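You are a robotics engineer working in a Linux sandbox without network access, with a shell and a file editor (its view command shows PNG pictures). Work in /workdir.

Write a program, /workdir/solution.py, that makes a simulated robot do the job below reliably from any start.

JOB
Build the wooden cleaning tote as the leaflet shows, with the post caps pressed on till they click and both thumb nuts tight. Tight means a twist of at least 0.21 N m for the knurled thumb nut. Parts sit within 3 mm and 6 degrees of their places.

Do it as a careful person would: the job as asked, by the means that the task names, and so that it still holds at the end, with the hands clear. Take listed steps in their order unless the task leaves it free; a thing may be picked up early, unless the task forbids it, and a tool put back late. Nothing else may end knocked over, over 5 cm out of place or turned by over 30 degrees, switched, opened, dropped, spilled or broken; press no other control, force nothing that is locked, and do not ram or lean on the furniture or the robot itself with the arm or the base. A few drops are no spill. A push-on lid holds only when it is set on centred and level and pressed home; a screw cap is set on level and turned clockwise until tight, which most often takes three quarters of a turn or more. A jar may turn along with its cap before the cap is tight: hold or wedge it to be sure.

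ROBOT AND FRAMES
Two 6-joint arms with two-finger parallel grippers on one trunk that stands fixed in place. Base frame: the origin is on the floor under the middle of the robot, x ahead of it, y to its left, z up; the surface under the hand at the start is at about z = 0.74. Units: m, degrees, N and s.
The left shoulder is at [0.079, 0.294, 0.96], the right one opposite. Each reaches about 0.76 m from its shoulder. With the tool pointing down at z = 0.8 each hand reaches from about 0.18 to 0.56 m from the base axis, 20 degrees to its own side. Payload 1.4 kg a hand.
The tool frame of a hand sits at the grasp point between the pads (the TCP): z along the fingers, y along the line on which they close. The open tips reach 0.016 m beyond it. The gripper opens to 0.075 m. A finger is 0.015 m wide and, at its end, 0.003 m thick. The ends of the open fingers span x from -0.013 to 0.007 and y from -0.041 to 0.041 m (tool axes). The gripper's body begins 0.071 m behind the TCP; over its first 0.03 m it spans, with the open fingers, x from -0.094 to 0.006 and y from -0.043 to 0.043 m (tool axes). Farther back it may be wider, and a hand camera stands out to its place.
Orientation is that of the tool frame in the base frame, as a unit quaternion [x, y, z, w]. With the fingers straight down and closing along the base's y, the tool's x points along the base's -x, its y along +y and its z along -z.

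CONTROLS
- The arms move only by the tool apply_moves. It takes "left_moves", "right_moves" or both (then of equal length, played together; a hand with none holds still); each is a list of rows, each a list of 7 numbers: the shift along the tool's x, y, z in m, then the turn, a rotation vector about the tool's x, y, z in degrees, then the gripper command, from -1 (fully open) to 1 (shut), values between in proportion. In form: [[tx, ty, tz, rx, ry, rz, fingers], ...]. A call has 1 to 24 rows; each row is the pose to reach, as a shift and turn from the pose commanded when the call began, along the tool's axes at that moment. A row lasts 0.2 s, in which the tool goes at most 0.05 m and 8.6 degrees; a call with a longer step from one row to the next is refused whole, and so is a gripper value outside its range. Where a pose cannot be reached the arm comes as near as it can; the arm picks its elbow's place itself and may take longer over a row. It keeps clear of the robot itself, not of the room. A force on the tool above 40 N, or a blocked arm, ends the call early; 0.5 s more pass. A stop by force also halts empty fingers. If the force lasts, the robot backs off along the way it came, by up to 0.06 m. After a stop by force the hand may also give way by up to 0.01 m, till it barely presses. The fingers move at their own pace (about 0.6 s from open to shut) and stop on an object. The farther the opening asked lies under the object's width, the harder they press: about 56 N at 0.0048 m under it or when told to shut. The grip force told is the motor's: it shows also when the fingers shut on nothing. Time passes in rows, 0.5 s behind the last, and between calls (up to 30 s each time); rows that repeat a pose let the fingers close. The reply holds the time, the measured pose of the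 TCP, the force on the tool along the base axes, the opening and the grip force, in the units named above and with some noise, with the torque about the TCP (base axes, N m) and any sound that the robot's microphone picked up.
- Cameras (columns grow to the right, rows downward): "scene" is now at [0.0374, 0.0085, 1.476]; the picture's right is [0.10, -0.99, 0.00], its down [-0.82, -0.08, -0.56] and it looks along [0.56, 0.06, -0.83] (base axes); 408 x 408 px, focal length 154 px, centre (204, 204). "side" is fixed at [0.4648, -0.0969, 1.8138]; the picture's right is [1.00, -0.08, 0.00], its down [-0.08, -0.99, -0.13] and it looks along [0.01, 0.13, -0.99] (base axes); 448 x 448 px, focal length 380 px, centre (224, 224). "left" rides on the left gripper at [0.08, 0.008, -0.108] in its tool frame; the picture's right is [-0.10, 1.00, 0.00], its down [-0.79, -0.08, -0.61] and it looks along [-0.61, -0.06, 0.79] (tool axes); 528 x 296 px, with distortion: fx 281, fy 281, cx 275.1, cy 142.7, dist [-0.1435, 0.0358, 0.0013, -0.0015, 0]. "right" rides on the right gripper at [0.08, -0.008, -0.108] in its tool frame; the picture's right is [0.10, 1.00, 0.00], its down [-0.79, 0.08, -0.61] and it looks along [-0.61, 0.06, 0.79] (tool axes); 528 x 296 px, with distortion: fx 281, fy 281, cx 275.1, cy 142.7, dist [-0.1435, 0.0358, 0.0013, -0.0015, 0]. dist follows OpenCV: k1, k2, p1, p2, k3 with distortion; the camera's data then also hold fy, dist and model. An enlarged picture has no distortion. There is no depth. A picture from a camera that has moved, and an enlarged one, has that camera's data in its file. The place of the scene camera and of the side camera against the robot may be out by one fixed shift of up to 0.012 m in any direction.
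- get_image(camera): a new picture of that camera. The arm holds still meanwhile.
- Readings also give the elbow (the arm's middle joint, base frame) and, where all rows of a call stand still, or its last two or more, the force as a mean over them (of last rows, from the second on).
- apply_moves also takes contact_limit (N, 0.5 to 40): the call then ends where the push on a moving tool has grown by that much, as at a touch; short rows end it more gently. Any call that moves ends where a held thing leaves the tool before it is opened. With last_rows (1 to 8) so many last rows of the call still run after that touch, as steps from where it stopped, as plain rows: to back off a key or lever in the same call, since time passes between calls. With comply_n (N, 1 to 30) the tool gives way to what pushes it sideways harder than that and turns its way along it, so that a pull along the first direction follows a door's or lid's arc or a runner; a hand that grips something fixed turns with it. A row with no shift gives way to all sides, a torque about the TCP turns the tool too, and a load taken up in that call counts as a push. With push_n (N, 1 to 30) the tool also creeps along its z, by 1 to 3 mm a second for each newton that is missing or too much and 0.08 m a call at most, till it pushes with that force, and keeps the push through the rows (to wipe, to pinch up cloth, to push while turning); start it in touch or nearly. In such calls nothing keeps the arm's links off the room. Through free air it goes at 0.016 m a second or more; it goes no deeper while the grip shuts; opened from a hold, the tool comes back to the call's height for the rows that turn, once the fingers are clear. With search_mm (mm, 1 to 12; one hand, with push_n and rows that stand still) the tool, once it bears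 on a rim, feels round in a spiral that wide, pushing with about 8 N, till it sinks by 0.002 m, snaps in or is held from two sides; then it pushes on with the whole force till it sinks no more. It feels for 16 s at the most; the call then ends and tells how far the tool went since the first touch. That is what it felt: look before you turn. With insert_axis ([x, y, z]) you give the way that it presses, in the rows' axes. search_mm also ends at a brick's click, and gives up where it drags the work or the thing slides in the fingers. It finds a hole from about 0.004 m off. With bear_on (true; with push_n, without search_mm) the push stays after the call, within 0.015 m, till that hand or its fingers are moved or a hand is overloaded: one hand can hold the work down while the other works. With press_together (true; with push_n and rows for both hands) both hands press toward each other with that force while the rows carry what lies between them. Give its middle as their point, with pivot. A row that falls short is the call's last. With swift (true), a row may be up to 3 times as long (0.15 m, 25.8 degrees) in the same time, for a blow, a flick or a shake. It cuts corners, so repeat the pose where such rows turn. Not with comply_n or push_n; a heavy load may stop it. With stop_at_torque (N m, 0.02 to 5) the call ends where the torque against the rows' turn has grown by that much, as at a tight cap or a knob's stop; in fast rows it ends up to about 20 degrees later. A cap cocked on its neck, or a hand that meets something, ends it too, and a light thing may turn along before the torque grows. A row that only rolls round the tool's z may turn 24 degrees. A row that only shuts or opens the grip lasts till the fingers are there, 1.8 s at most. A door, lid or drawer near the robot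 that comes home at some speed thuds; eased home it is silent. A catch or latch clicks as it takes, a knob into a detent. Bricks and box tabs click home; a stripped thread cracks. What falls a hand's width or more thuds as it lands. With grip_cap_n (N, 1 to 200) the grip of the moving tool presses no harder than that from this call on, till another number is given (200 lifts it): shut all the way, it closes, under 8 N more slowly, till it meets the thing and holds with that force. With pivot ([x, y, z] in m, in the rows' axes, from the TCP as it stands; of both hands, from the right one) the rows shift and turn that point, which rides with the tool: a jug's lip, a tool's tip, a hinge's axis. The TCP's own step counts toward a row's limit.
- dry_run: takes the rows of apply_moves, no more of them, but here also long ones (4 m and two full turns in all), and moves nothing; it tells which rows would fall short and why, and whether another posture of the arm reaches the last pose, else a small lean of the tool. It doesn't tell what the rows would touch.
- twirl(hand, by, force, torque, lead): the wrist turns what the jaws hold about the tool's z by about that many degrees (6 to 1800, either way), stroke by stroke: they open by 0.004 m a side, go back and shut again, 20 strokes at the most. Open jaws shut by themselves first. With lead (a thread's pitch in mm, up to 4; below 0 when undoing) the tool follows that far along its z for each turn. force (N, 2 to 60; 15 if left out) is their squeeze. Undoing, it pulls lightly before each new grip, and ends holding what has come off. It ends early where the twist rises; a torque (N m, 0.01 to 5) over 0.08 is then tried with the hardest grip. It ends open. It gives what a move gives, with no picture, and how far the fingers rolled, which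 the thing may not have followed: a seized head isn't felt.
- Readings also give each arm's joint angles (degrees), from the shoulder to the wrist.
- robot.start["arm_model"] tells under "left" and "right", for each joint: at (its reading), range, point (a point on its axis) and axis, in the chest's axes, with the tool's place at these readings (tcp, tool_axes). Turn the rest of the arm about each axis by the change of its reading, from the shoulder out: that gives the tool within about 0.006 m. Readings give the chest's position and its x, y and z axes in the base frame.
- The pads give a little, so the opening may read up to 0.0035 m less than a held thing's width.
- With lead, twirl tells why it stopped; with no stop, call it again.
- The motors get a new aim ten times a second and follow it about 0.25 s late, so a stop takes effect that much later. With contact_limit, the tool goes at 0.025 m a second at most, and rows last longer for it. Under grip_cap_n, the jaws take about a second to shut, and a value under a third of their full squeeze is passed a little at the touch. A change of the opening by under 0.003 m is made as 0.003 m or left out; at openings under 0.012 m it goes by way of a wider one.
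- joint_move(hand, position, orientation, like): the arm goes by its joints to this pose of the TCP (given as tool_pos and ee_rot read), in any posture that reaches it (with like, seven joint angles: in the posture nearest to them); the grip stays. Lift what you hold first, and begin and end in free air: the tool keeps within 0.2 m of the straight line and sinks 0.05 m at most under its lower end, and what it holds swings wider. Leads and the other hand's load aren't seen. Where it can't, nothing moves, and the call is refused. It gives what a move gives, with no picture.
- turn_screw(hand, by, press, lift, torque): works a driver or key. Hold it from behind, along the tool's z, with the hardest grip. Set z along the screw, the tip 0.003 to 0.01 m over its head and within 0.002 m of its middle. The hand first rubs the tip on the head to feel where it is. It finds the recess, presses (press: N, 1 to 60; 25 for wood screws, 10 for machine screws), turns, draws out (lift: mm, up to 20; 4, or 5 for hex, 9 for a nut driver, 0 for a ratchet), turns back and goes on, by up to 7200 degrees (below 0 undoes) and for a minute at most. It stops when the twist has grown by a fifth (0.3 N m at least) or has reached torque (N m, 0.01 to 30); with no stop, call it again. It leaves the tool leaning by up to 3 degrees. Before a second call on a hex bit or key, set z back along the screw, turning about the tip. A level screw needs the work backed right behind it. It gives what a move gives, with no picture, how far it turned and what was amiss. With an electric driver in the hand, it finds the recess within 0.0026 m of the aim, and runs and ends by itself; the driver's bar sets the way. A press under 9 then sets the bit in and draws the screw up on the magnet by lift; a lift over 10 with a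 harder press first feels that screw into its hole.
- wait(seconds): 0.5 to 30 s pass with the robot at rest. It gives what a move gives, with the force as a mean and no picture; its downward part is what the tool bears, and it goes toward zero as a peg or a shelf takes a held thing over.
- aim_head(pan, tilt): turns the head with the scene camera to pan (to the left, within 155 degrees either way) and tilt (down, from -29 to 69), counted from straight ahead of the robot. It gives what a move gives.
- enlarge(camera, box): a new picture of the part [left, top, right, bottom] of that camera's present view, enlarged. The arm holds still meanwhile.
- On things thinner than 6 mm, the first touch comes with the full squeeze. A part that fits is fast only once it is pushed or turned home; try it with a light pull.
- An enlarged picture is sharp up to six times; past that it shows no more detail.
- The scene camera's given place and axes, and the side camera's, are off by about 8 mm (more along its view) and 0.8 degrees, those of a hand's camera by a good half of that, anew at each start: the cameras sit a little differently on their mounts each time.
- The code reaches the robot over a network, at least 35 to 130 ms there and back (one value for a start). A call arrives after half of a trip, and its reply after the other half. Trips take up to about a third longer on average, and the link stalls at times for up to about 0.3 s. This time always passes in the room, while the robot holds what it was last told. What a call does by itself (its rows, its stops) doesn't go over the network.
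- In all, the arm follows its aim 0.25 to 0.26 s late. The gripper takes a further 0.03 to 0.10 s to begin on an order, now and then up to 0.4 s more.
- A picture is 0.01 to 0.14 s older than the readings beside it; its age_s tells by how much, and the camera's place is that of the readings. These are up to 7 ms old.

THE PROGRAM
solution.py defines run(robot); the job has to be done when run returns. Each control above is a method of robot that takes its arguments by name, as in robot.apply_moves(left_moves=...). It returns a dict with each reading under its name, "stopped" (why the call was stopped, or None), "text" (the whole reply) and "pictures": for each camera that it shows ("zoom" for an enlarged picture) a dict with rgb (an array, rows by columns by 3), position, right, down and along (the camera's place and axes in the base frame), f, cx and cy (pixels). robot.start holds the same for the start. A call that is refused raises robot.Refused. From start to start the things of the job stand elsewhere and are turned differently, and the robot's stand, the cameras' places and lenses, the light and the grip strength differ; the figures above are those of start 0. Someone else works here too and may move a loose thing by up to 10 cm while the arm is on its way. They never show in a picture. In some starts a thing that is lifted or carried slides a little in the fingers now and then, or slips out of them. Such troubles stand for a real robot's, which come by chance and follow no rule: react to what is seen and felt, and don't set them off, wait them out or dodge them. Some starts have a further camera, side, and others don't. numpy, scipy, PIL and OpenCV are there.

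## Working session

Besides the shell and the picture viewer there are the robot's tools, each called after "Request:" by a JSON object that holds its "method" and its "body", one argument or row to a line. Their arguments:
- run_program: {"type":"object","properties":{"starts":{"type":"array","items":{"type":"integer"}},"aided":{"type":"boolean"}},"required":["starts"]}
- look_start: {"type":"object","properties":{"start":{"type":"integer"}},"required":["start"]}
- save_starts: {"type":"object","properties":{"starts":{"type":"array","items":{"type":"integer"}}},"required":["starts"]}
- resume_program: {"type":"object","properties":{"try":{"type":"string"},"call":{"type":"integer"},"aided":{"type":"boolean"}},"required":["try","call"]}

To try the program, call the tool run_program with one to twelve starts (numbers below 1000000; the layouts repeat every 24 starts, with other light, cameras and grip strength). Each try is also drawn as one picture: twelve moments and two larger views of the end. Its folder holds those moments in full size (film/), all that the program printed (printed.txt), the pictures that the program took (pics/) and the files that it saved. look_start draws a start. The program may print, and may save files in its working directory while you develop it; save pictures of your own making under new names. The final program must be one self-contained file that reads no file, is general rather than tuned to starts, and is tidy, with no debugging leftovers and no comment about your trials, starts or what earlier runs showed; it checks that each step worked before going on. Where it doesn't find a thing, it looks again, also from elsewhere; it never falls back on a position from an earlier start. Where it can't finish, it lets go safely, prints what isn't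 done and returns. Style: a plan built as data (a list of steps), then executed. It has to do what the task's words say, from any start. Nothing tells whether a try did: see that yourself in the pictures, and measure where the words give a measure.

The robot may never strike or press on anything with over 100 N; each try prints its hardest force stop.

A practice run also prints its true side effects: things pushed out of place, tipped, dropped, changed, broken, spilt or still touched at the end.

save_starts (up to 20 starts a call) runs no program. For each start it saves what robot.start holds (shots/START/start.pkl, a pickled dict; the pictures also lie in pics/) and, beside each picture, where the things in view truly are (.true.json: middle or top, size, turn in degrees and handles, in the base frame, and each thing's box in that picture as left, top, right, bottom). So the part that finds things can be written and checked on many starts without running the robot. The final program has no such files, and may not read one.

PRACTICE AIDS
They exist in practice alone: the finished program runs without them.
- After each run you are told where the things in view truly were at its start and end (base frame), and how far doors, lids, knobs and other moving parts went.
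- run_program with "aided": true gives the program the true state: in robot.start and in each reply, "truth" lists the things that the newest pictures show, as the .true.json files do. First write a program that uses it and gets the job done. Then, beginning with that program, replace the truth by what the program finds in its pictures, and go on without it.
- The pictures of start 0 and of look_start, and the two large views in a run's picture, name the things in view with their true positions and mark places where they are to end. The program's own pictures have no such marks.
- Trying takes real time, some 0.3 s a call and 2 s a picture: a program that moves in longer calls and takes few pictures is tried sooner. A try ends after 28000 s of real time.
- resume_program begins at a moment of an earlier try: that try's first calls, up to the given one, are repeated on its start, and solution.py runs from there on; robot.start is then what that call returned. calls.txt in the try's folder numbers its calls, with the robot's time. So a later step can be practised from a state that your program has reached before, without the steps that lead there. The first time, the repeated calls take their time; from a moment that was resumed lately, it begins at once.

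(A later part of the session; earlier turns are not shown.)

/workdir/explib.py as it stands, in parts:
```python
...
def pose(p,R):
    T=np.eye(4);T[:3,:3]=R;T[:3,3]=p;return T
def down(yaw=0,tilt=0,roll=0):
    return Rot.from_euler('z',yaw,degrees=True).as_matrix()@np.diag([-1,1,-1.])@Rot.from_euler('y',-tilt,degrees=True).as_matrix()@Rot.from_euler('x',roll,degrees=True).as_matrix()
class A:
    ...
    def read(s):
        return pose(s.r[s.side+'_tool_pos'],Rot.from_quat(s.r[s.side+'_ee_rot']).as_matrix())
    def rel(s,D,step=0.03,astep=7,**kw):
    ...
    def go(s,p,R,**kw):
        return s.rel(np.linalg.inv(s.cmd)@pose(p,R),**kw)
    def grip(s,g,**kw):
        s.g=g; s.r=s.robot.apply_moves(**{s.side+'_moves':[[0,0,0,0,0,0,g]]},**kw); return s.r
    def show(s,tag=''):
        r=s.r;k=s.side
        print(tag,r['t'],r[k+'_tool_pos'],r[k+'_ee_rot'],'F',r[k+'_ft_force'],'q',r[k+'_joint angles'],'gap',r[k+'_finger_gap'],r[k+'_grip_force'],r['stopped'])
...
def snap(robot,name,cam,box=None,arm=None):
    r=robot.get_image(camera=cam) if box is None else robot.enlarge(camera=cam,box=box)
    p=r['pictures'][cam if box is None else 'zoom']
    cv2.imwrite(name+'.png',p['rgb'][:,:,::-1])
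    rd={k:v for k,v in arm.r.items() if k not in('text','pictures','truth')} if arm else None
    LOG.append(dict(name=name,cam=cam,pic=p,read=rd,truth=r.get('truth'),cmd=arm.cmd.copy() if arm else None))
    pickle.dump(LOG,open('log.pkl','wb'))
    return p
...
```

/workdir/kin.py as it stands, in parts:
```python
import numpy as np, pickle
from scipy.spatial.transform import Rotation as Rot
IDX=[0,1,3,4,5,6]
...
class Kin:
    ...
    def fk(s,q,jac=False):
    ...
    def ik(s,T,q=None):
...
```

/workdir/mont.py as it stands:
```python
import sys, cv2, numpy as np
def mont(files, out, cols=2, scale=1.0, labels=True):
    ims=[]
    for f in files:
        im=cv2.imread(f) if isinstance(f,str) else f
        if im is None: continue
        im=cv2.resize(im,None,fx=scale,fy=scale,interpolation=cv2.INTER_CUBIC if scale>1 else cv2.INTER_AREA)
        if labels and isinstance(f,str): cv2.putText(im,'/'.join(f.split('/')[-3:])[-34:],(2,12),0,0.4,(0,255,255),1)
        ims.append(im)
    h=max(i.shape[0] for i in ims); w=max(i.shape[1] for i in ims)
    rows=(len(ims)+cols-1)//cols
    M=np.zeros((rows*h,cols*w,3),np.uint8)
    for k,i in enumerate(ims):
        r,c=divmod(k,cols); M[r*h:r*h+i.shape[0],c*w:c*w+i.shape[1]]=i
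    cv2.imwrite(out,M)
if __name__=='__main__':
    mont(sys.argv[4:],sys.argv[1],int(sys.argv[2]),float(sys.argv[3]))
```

```bash
cd /workdir; sed -e '/^if __name__/,$d' -e 's/^import numpy as np, pickle//' kin.py > kinlib.py; cat > exp.py <<'EOF'
import sys
def run(robot):
    sys.stdout=open('out.txt','w',buffering=1)
    L=A(robot,'left');R=A(robot,'right')
    K=Kin(robot.start,'left');off=np.radians([-1.03,-0.87,2.11,-2.38,-3.07,3.28])
    def gol(p,Rm,fine=0,**kw):
        q,ok=K.ik(pose(p,Rm),np.radians(np.array(L.r['left_joint angles'])[IDX]));T=K.fk(q-off)
        L.go(T[:3,3],T[:3,:3],**kw)
        for _ in range(fine): L.rel(np.linalg.inv(L.read())@T)
        L.show('go %s %s'%(ok,((L.read()-T)[:3,3]*1000).round(1)))
    L.go([0.30,0.56,0.90],down(30)); R.go([0.33,-0.38,0.93],down(-20,-5))
    for a in(L,R):
        for g in(-1,-0.3,0.36,0.9):
            a.grip(g);a.show('g%s'%g)
            snap(robot,'f%s%d'%(a.side[0],g*100),a.side,arm=a)
            snap(robot,'f%s%dz'%(a.side[0],g*100),a.side,[140,70,410,220],arm=a)
        a.grip(-1)
    # look at the hand from the side with the other hand
    R.go([0.30,-0.2,0.96],down(0));L.go([0.30,0.3,0.96],down(0))
    R.go([0.24,-0.12,0.93],down(80,15));L.go([0.26,0.10,0.90],down(0))
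    snap(robot,'side1','right',arm=R);snap(robot,'side1l','left',arm=L)
    L.go([0.26,0.10,0.90],down(-80));snap(robot,'side2','right',arm=R);snap(robot,'side2l','left',arm=L)
    R.go([0.30,-0.3,0.96],down(0));L.go([0.30,0.3,0.96],down(0))
    gol([0.36,0.41,0.92],down(0));snap(robot,'rack0','left',arm=L);snap(robot,'rack0z','left',[140,40,410,190],arm=L)
    gol([0.46,0.34,0.90],down(50));snap(robot,'rack1','left',arm=L);snap(robot,'rack1z','left',[140,40,410,190],arm=L)
    L.grip(0.4)
    gol([0.457,0.40,0.86],down(85),2);snap(robot,'rack2','left',arm=L)
    gol([0.455,0.39,0.815],down(85),2,step=0.01);snap(robot,'rack3','left',arm=L)
    L.grip(1);L.show('grip');snap(robot,'rack4','left',arm=L)
    gol([0.435,0.392,0.815],down(85),0,step=0.005);snap(robot,'rack5','left',arm=L)
    gol([0.455,0.39,0.815],down(85),0,step=0.005)
    gol([0.455,0.39,0.87],down(85),0,step=0.01);snap(robot,'rack6','left',arm=L);snap(robot,'rack6z','left',[140,0,410,150],arm=L)
    gol([0.455,0.39,0.815],down(85),0,step=0.005)
    L.grip(0.4);gol([0.455,0.39,0.90],down(85));L.grip(-1)
    gol([0.36,0.2,0.96],down(0))
    gol([0.40,0.094,0.94],down(-4,20));snap(robot,'b0','left',arm=L)
    gol([0.431,0.094,0.87],down(-4,20),1,step=0.015);snap(robot,'b1','left',arm=L)
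    L.grip(1);L.show('grip')
    for x in(0.42,0.41,0.39):
        gol([x,0.094,0.87],down(-4,20),0,step=0.005)
    snap(robot,'b2','left',arm=L)
    L.r=robot.wait(seconds=1);L.show()
    gol([0.39,0.094,0.90],down(-4,20),0,step=0.005);snap(robot,'b3','left',arm=L)
    L.r=robot.wait(seconds=1);L.show()
    snap(robot,'b3s','scene',arm=L)
    gol([0.39,0.094,0.87],down(-4,20),0,step=0.005)
    L.grip(-1);gol([0.36,0.094,0.95],down(-4,20))
EOF
cat explib.py kinlib.py exp.py > solution.py
```

```text
(no output)
```

Request:
{"method": "run_program", "body": {
  "starts": [1],
  "aided": true
}}

```text
start 1: the program ran to its end; ended at 81 s after 85 calls; force stops 0; side effects: none; picture: runs/006_start1/film.png
truly, at the start (base frame, m): tote base middle [0.486, 0.09, 0.834], turned 86.0 degrees; grooved post middle [0.408, -0.159, 0.78], turned 142.0 degrees; grooved post middle [0.432, -0.236, 0.78], turned 118.0 degrees; grooved post middle [0.322, -0.232, 0.78], turned -141.0 degrees; grooved post middle [0.498, -0.184, 0.78], turned 175.0 degrees; tote panel middle [0.423, 0.412, 0.783], turned -95.0 degrees; tote panel middle [0.491, 0.407, 0.783], turned -95.0 degrees; tote panel middle [0.525, 0.404, 0.783], turned -95.0 degrees; tote panel middle [0.627, 0.396, 0.783], turned -95.0 degrees; tote panel middle [0.457, 0.409, 0.783], turned -95.0 degrees; tote panel middle [0.593, 0.398, 0.783], turned -95.0 degrees; tote panel middle [0.559, 0.401, 0.783], turned -95.0 degrees; handle bar middle [0.36, 0.233, 0.747], turned -174.0 degrees; post cap middle [0.268, -0.244, 0.751], turned 22.0 degrees; post cap middle [0.522, -0.126, 0.751], turned -98.0 degrees; post cap middle [0.546, -0.176, 0.751], turned 121.0 degrees
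truly, at the end (base frame, m): tote base middle [0.437, 0.099, 0.84], turned 83.0 degrees; grooved post middle [0.408, -0.159, 0.78], turned 142.0 degrees; grooved post middle [0.432, -0.236, 0.78], turned 118.0 degrees; grooved post middle [0.322, -0.232, 0.78], turned -141.0 degrees; grooved post middle [0.498, -0.184, 0.78], turned 175.0 degrees; tote panel middle [0.422, 0.413, 0.783], turned -95.0 degrees; tote panel middle [0.49, 0.407, 0.783], turned -95.0 degrees; tote panel middle [0.524, 0.404, 0.783], turned -95.0 degrees; tote panel middle [0.626, 0.396, 0.783], turned -95.0 degrees; tote panel middle [0.456, 0.409, 0.783], turned -95.0 degrees; tote panel middle [0.592, 0.399, 0.783], turned -95.0 degrees; tote panel middle [0.558, 0.401, 0.783], turned -95.0 degrees; handle bar middle [0.352, 0.235, 0.747], turned 178.0 degrees; post cap middle [0.268, -0.244, 0.751], turned 22.0 degrees; post cap middle [0.522, -0.126, 0.751], turned -98.0 degrees; post cap middle [0.546, -0.176, 0.751], turned 121.0 degrees
```

```bash
cd /workdir; d=runs/006_start1; cut -c1-190 $d/out.txt | sed 's/q \[[^]]*\]//'; python3 mont.py tmp/a.png 3 1.15 $d/{fl36,fl90,fl90z,side1,side2,rack0,rack1z,rack2,rack4,rack5,rack6,rack6z,b1,b2,b3}.png
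```

```text
g-1 3.7 [0.2995, 0.5607, 0.9007] [-0.257, 0.966, -0.001, -0.001] F [-2.3, -1.1, 0.0]  gap 0.0749 0.0 None
g-0.3 4.9 [0.3, 0.5608, 0.9007] [-0.257, 0.966, -0.001, -0.001] F [-2.0, -1.1, -0.4]  gap 0.049 0.1 None
g0.36 6.1 [0.2999, 0.5609, 0.9007] [-0.257, 0.966, 0.0, -0.001] F [-1.0, -0.5, 0.0]  gap 0.0239 0.0 None
g0.9 7.3 [0.2999, 0.5609, 0.9007] [-0.257, 0.966, 0.0, -0.001] F [-1.3, -1.0, 0.2]  gap 0.0042 0.0 None
g-1 9.5 [0.3289, -0.3801, 0.9315] [0.173, 0.984, 0.006, -0.043] F [-1.9, 0.4, -1.3]  gap 0.0749 0.1 None
g-0.3 10.7 [0.3292, -0.3792, 0.9314] [0.173, 0.984, 0.005, -0.044] F [-1.3, 0.0, 0.0]  gap 0.049 0.1 None
g0.36 11.9 [0.3301, -0.3796, 0.9315] [0.172, 0.984, 0.005, -0.043] F [-1.9, 0.5, 0.2]  gap 0.0239 0.1 None
g0.9 13.1 [0.3303, -0.3794, 0.9315] [0.172, 0.984, 0.005, -0.043] F [-0.3, -0.6, 0.3]  gap 0.0042 0.1 None
go True [-1.8 -2.6  0.2] 35.1 [0.3576, 0.413, 0.9261] [0.038, 0.999, 0.02, -0.018] F [-4.7, -2.2, 0.5]  gap 0.0745 0.1 None
go True [-1.1  1.5  1. ] 37.5 [0.4552, 0.3447, 0.9035] [-0.39, 0.92, 0.025, -0.002] F [-9.1, -1.6, -1.9]  gap 0.0745 0.0 None
go True [-0.  -0.3 -0.5] 42.1 [0.4531, 0.4013, 0.8609] [-0.647, 0.762, 0.028, 0.0] F [-2.7, -1.0, 0.0]  gap 0.0224 0.2 None
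go True [-0.9 -1.5 -1.1] 45.4 [0.4509, 0.3904, 0.8148] [-0.646, 0.763, 0.029, -0.001] F [-1.9, -0.5, 0.3]  gap 0.0224 0.1 None
grip 46.5 [0.451, 0.3906, 0.8148] [-0.646, 0.763, 0.028, 0.0] F [-2.0, -0.3, 0.8]  gap 0.0034 58.5 None
go True [13.6 -0.4 -0.3] 48.2 [0.4456, 0.3939, 0.8158] [-0.648, 0.761, 0.017, 0.018] F [4.5, -0.7, 0.3]  gap 0.0034 58.0 None
go True [-1.5 -0.3  0.2] 49.8 [0.4503, 0.3916, 0.8161] [-0.645, 0.763, 0.026, -0.002] F [-3.7, -0.8, -0.5]  gap 0.0034 58.6 None
go True [-1.9  0.1 -3.9] 51.5 [0.4492, 0.3918, 0.8676] [-0.647, 0.762, 0.027, -0.006] F [-3.9, -1.4, -2.6]  gap 0.0034 57.8 None
go True [ 0.6 -0.4 17.6] 54.8 [0.4524, 0.3915, 0.8335] [-0.647, 0.762, 0.023, 0.002] F [3.4, 0.1, 10.1]  gap 0.0034 58.1 None
go True [-0.9 -2.  -2.6] 57.1 [0.4497, 0.3895, 0.8991] [-0.646, 0.763, 0.026, -0.004] F [6.2, 2.2, -0.6]  gap 0.0224 0.1 None
go True [-0.2  0.1 -2.7] 61.4 [0.3599, 0.206, 0.962] [0.035, 0.999, 0.028, -0.006] F [2.4, 0.4, -1.1]  gap 0.0749 0.0 None
go True [-0.4 -1.2  1.9] 63.0 [0.4004, 0.0971, 0.946] [0.071, 0.982, 0.023, 0.176] F [6.4, -3.5, 2.1]  gap 0.0749 0.2 None
go True [ 0.5 -0.7  1.8] 66.0 [0.4327, 0.0968, 0.8751] [0.069, 0.981, 0.025, 0.179] F [-0.3, -0.2, 1.7]  gap 0.0749 0.0 None
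grip 67.5 [0.4319, 0.0967, 0.8735] [0.07, 0.982, 0.025, 0.176] F [-2.9, 0.4, 0.4]  gap 0.0118 57.3 None
go True [ 8.3 -2.5  0.3] 68.6 [0.4298, 0.095, 0.8737] [0.067, 0.979, 0.023, 0.189] F [4.5, -2.2, 0.0]  gap 0.0118 58.2 None
go True [14.3 -2.4  0.5] 69.6 [0.426, 0.0952, 0.874] [0.066, 0.978, 0.023, 0.199] F [6.6, -1.6, 0.2]  gap 0.0118 58.1 None
go True [15.5 -1.3  0.2] 71.0 [0.4076, 0.0963, 0.8739] [0.064, 0.977, 0.024, 0.202] F [9.6, -5.3, -0.8]  gap 0.0118 57.6 None
 72.7 [0.4074, 0.0964, 0.8735] [0.064, 0.977, 0.024, 0.202] F [4.5, -1.5, -1.9]  gap 0.0118 58.4 None
go True [ -7.3   6.6 -17.5] 74.7 [0.3843, 0.1045, 0.8865] [0.064, 0.985, 0.039, 0.155] F [4.0, -2.7, -5.5]  gap 0.0118 58.1 None
 76.4 [0.3842, 0.1045, 0.8864] [0.064, 0.985, 0.039, 0.155] F [1.0, 0.0, -6.2]  gap 0.0118 57.6 None
go True [-8.1  7.9 10. ] 78.5 [0.384, 0.1055, 0.8837] [0.066, 0.984, 0.035, 0.161] F [0.2, 0.8, 9.4]  gap 0.0118 58.0 None
go True [ 1.2  0.6 -2.8] 80.9 [0.3626, 0.0993, 0.9519] [0.07, 0.982, 0.025, 0.175] F [1.9, -1.5, -1.4]  gap 0.0749 0.0 None
```

View /workdir/tmp/a.png

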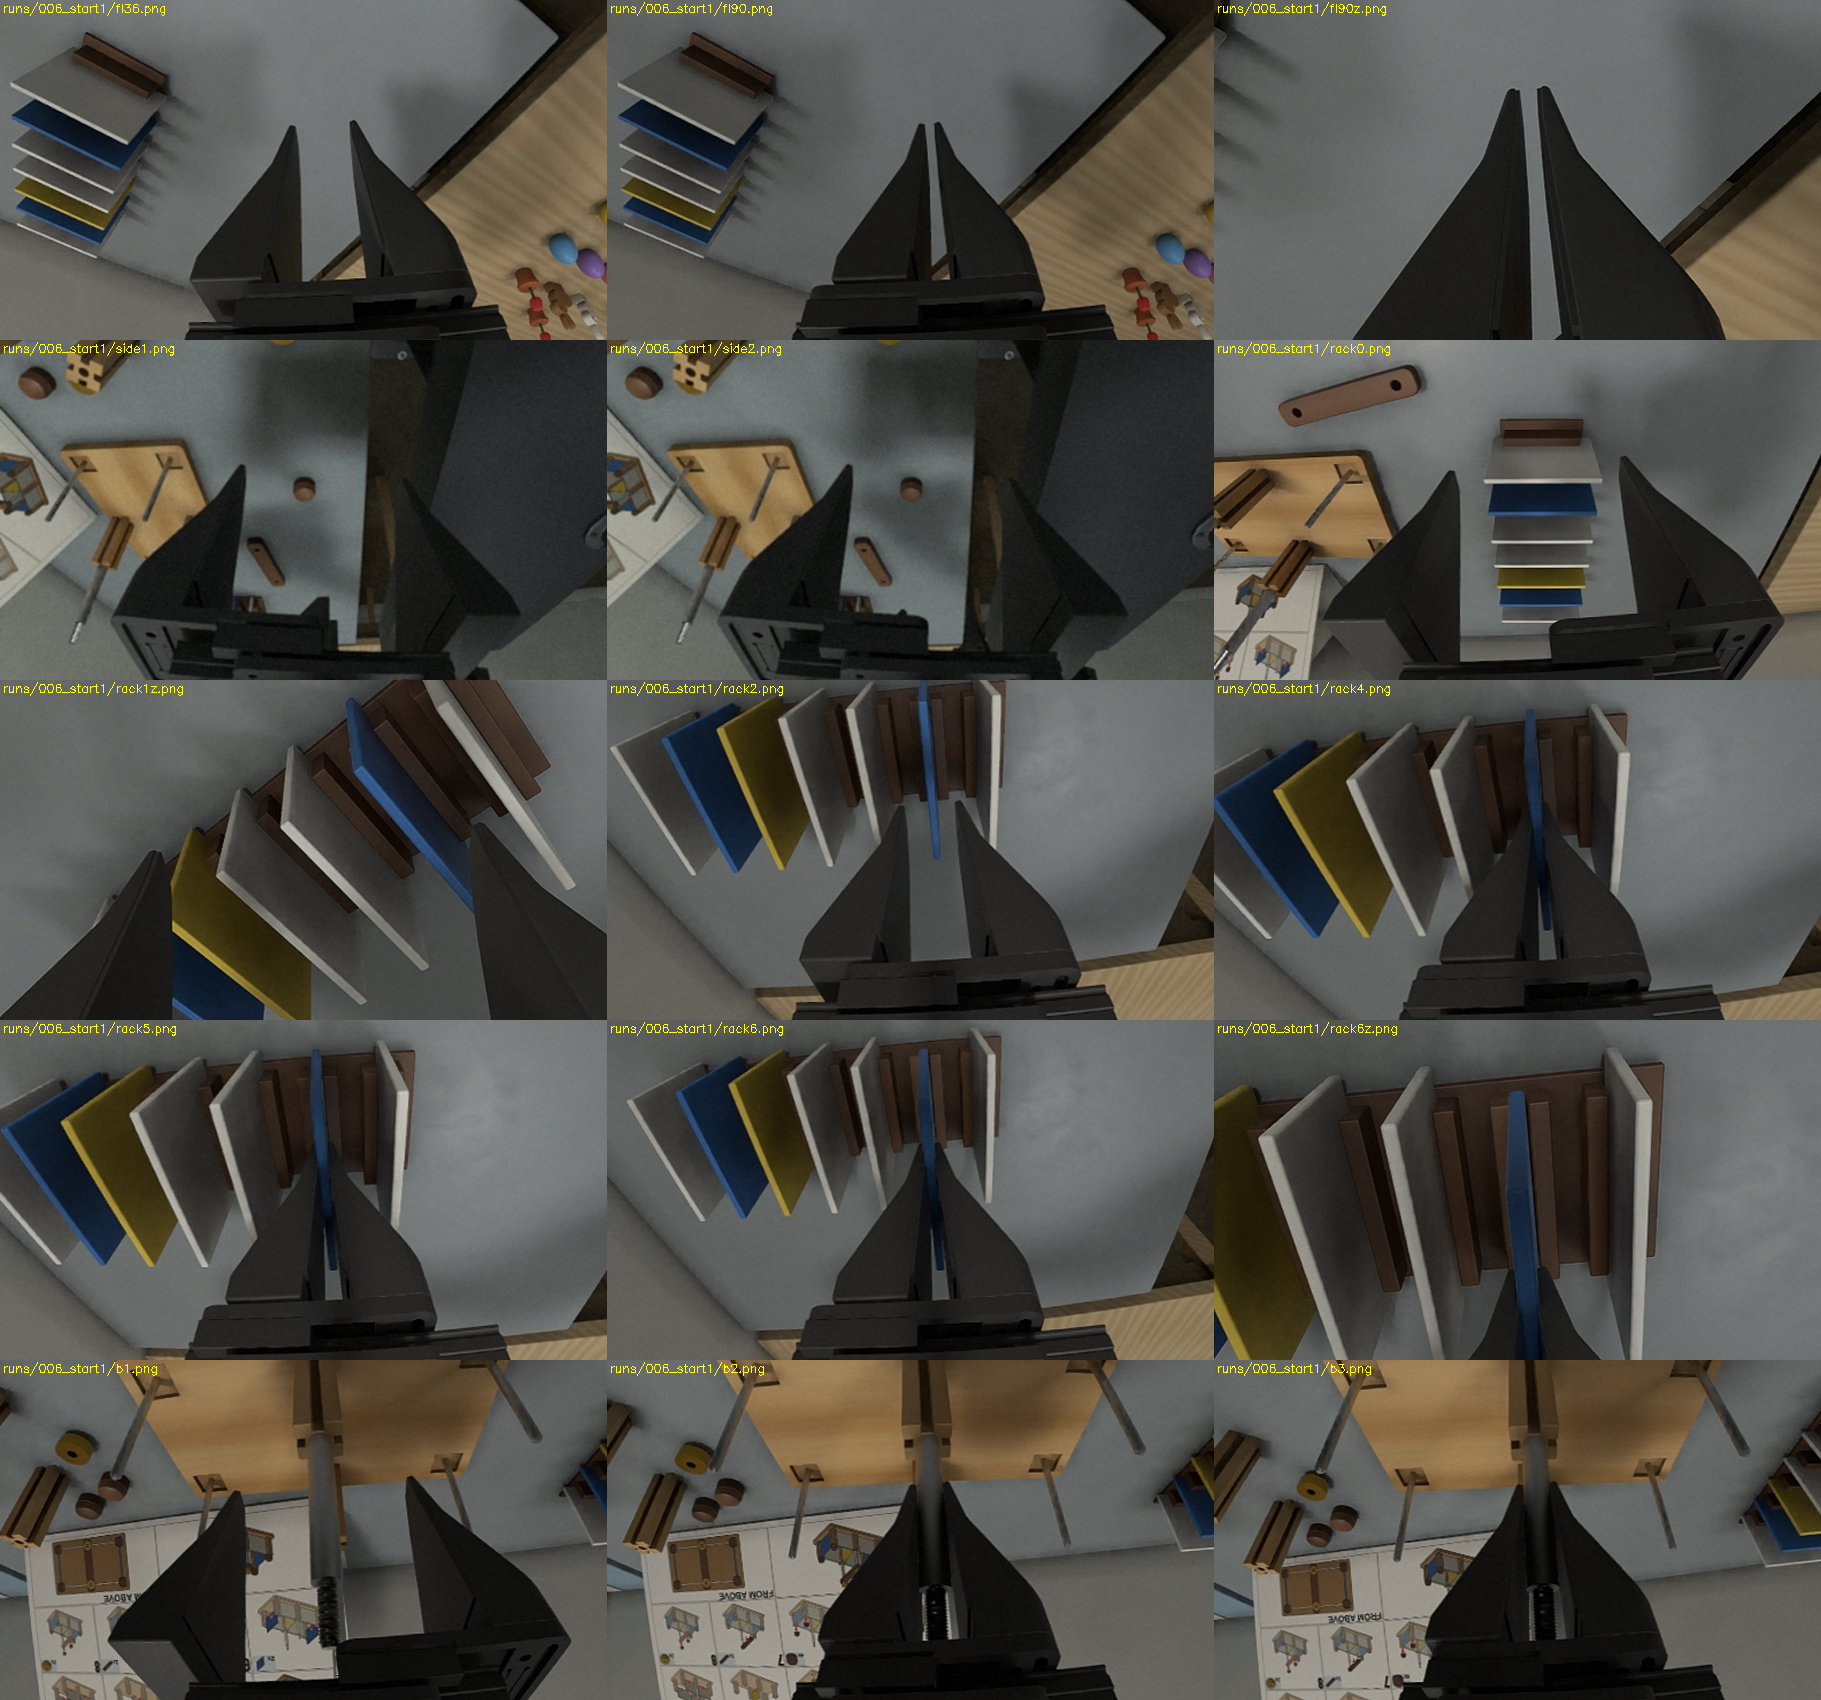

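```bash
cd /workdir; python3 - <<'EOF'
import cv2,numpy as np
from mont import mont
d='runs/006_start1/'
def enh(f,s):
    im=cv2.imread(d+f+'.png');im=(255*np.clip(im/130.,0,1)**0.6).astype(np.uint8)
    im=cv2.resize(im,None,fx=s,fy=s,interpolation=cv2.INTER_CUBIC)
    for x in range(0,528,50):cv2.putText(im,str(x),(x*s,10),0,.35,(0,0,255));cv2.line(im,(x*s,0),(x*s,20),(0,0,255))
    for y in range(50,296,50):cv2.putText(im,str(y),(0,y*s),0,.35,(0,0,255));cv2.line(im,(0,y*s),(30,y*s),(0,0,255))
    return im
mont([enh('fl-30',3),enh('fl36z',3)],'tmp/a.png',1)
EOF
```

```text
(no output)
```

View /workdir/tmp/a.png

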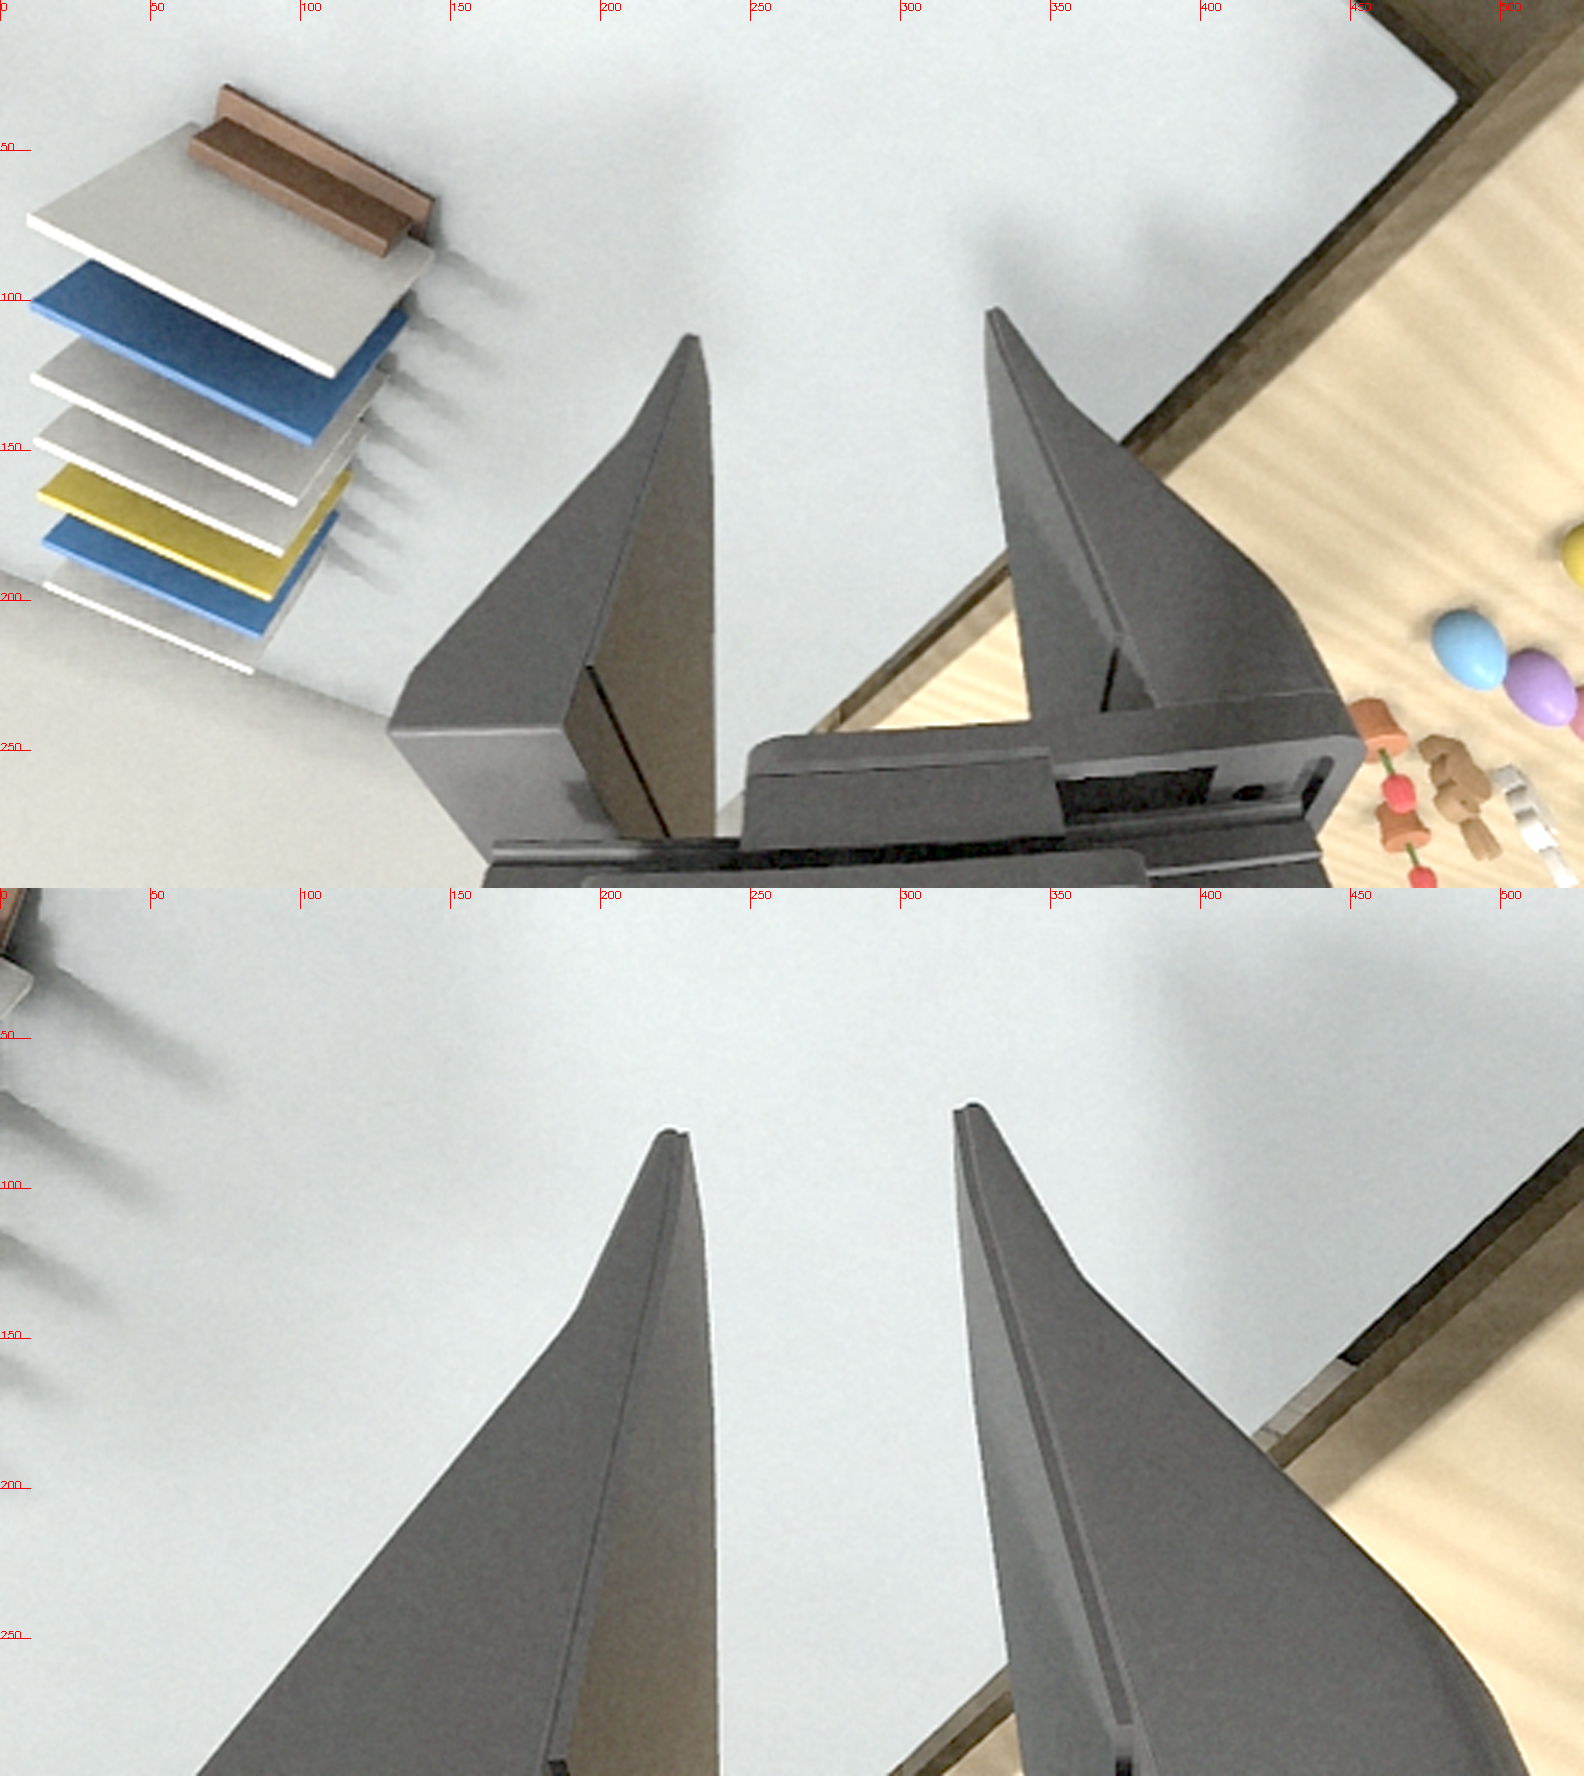

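```bash
cd /workdir; cat > exp.py <<'EOF'
import sys
def run(robot):
    sys.stdout=open('out.txt','w',buffering=1)
    arms={'left':A(robot,'left'),'right':A(robot,'right')}
    K={s:Kin(robot.start,s) for s in arms}
    def qof(a): return np.radians(np.array(a.r[a.side+'_joint angles'])[IDX])
    def goq(a,q):
        q0=qof(a);n=int(np.abs(q-q0).max()/0.12)+1;rows=[];C=np.linalg.inv(a.cmd)
        for k in range(1,n+1):
            T=K[a.side].fk(q0+(q-q0)*k/n);D=C@T
            rows.append(T)
        prev=a.cmd;path=[]
        for T in rows:
            D=np.linalg.inv(prev)@T;rv=Rot.from_matrix(D[:3,:3]).as_rotvec();m=int(max(np.linalg.norm(D[:3,3])/.045,np.linalg.norm(rv)/.14))+1
            path+=[prev@pose(D[:3,3]*j/m,Rot.from_rotvec(rv*j/m).as_matrix()) for j in range(1,m+1)];prev=T
        for i in range(0,len(path),12):
            C=np.linalg.inv(a.cmd)
            a.r=robot.apply_moves(**{a.side+'_moves':[[*(C@T)[:3,3],*Rot.from_matrix((C@T)[:3,:3]).as_rotvec(degrees=True),a.g] for T in path[i:i+12]]});a.cmd=path[i:i+12][-1]
    park=np.radians([-85,-3,108,75,90,0])
    for a in arms.values(): goq(a,park);a.show('park')
    r=robot.aim_head(pan=0,tilt=61)
    sc=snap(robot,'scene','scene');f=sc['f']
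    for j,v in enumerate((-.17,.15)):
        for i,u in enumerate((-.6,-.2,.2,.6)):
            h=.235
            snap(robot,'t%d%d'%(j,i),'scene',[round(204+f*(u-h)),round(204+f*(v-h)),round(204+f*(u+h)),round(204+f*(v+h))])
    B=[t for t in robot.start['truth'] if t['name']=='tote base'][0];c=np.r_[B['centre'][:2],0.76]
    rng=np.random.default_rng(int(c[0]*1000))
    for s,a in arms.items():
        sg=1 if s=='left' else -1
        q,_=K[s].ik(pose([0.33,sg*0.26,0.955],down(0,0)));goq(a,q)
        for g in(0.8,0,-1):
            a.grip(g);snap(robot,'f%s%d'%(s[0],g*10),s,arm=a)
            if g>=0: snap(robot,'f%s%dz'%(s[0],g*10),s,[140,80,410,230],arm=a)
        n=0
        for _ in range(20000):
            q=np.radians([rng.uniform(-30,85),rng.uniform(-20,55),rng.uniform(35,130),rng.uniform(35,86),rng.uniform(65,115),rng.uniform(-90,90)])
            T=K[s].fk(q);p=T[:3,3]
            if not(0.965<p[2]<1.02) or T[2,2]>-0.85 or p[0]<0.2 or p[0]>0.5:continue
            d=T[:3,:3].T@(c-p)-[0.08,0,-0.108];ang=np.degrees(np.arctan2(-d[0],d[2]))
            if not(18<ang<40) or abs(d[1])>0.35*np.linalg.norm(d):continue
            goq(a,q);a.show();snap(robot,'c%s%02d'%(s[0],n),s,arm=a);n+=1
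            if n==8:break
        goq(a,park)
EOF
cat explib.py kinlib.py exp.py > solution.py
```

```text
(no output)
```

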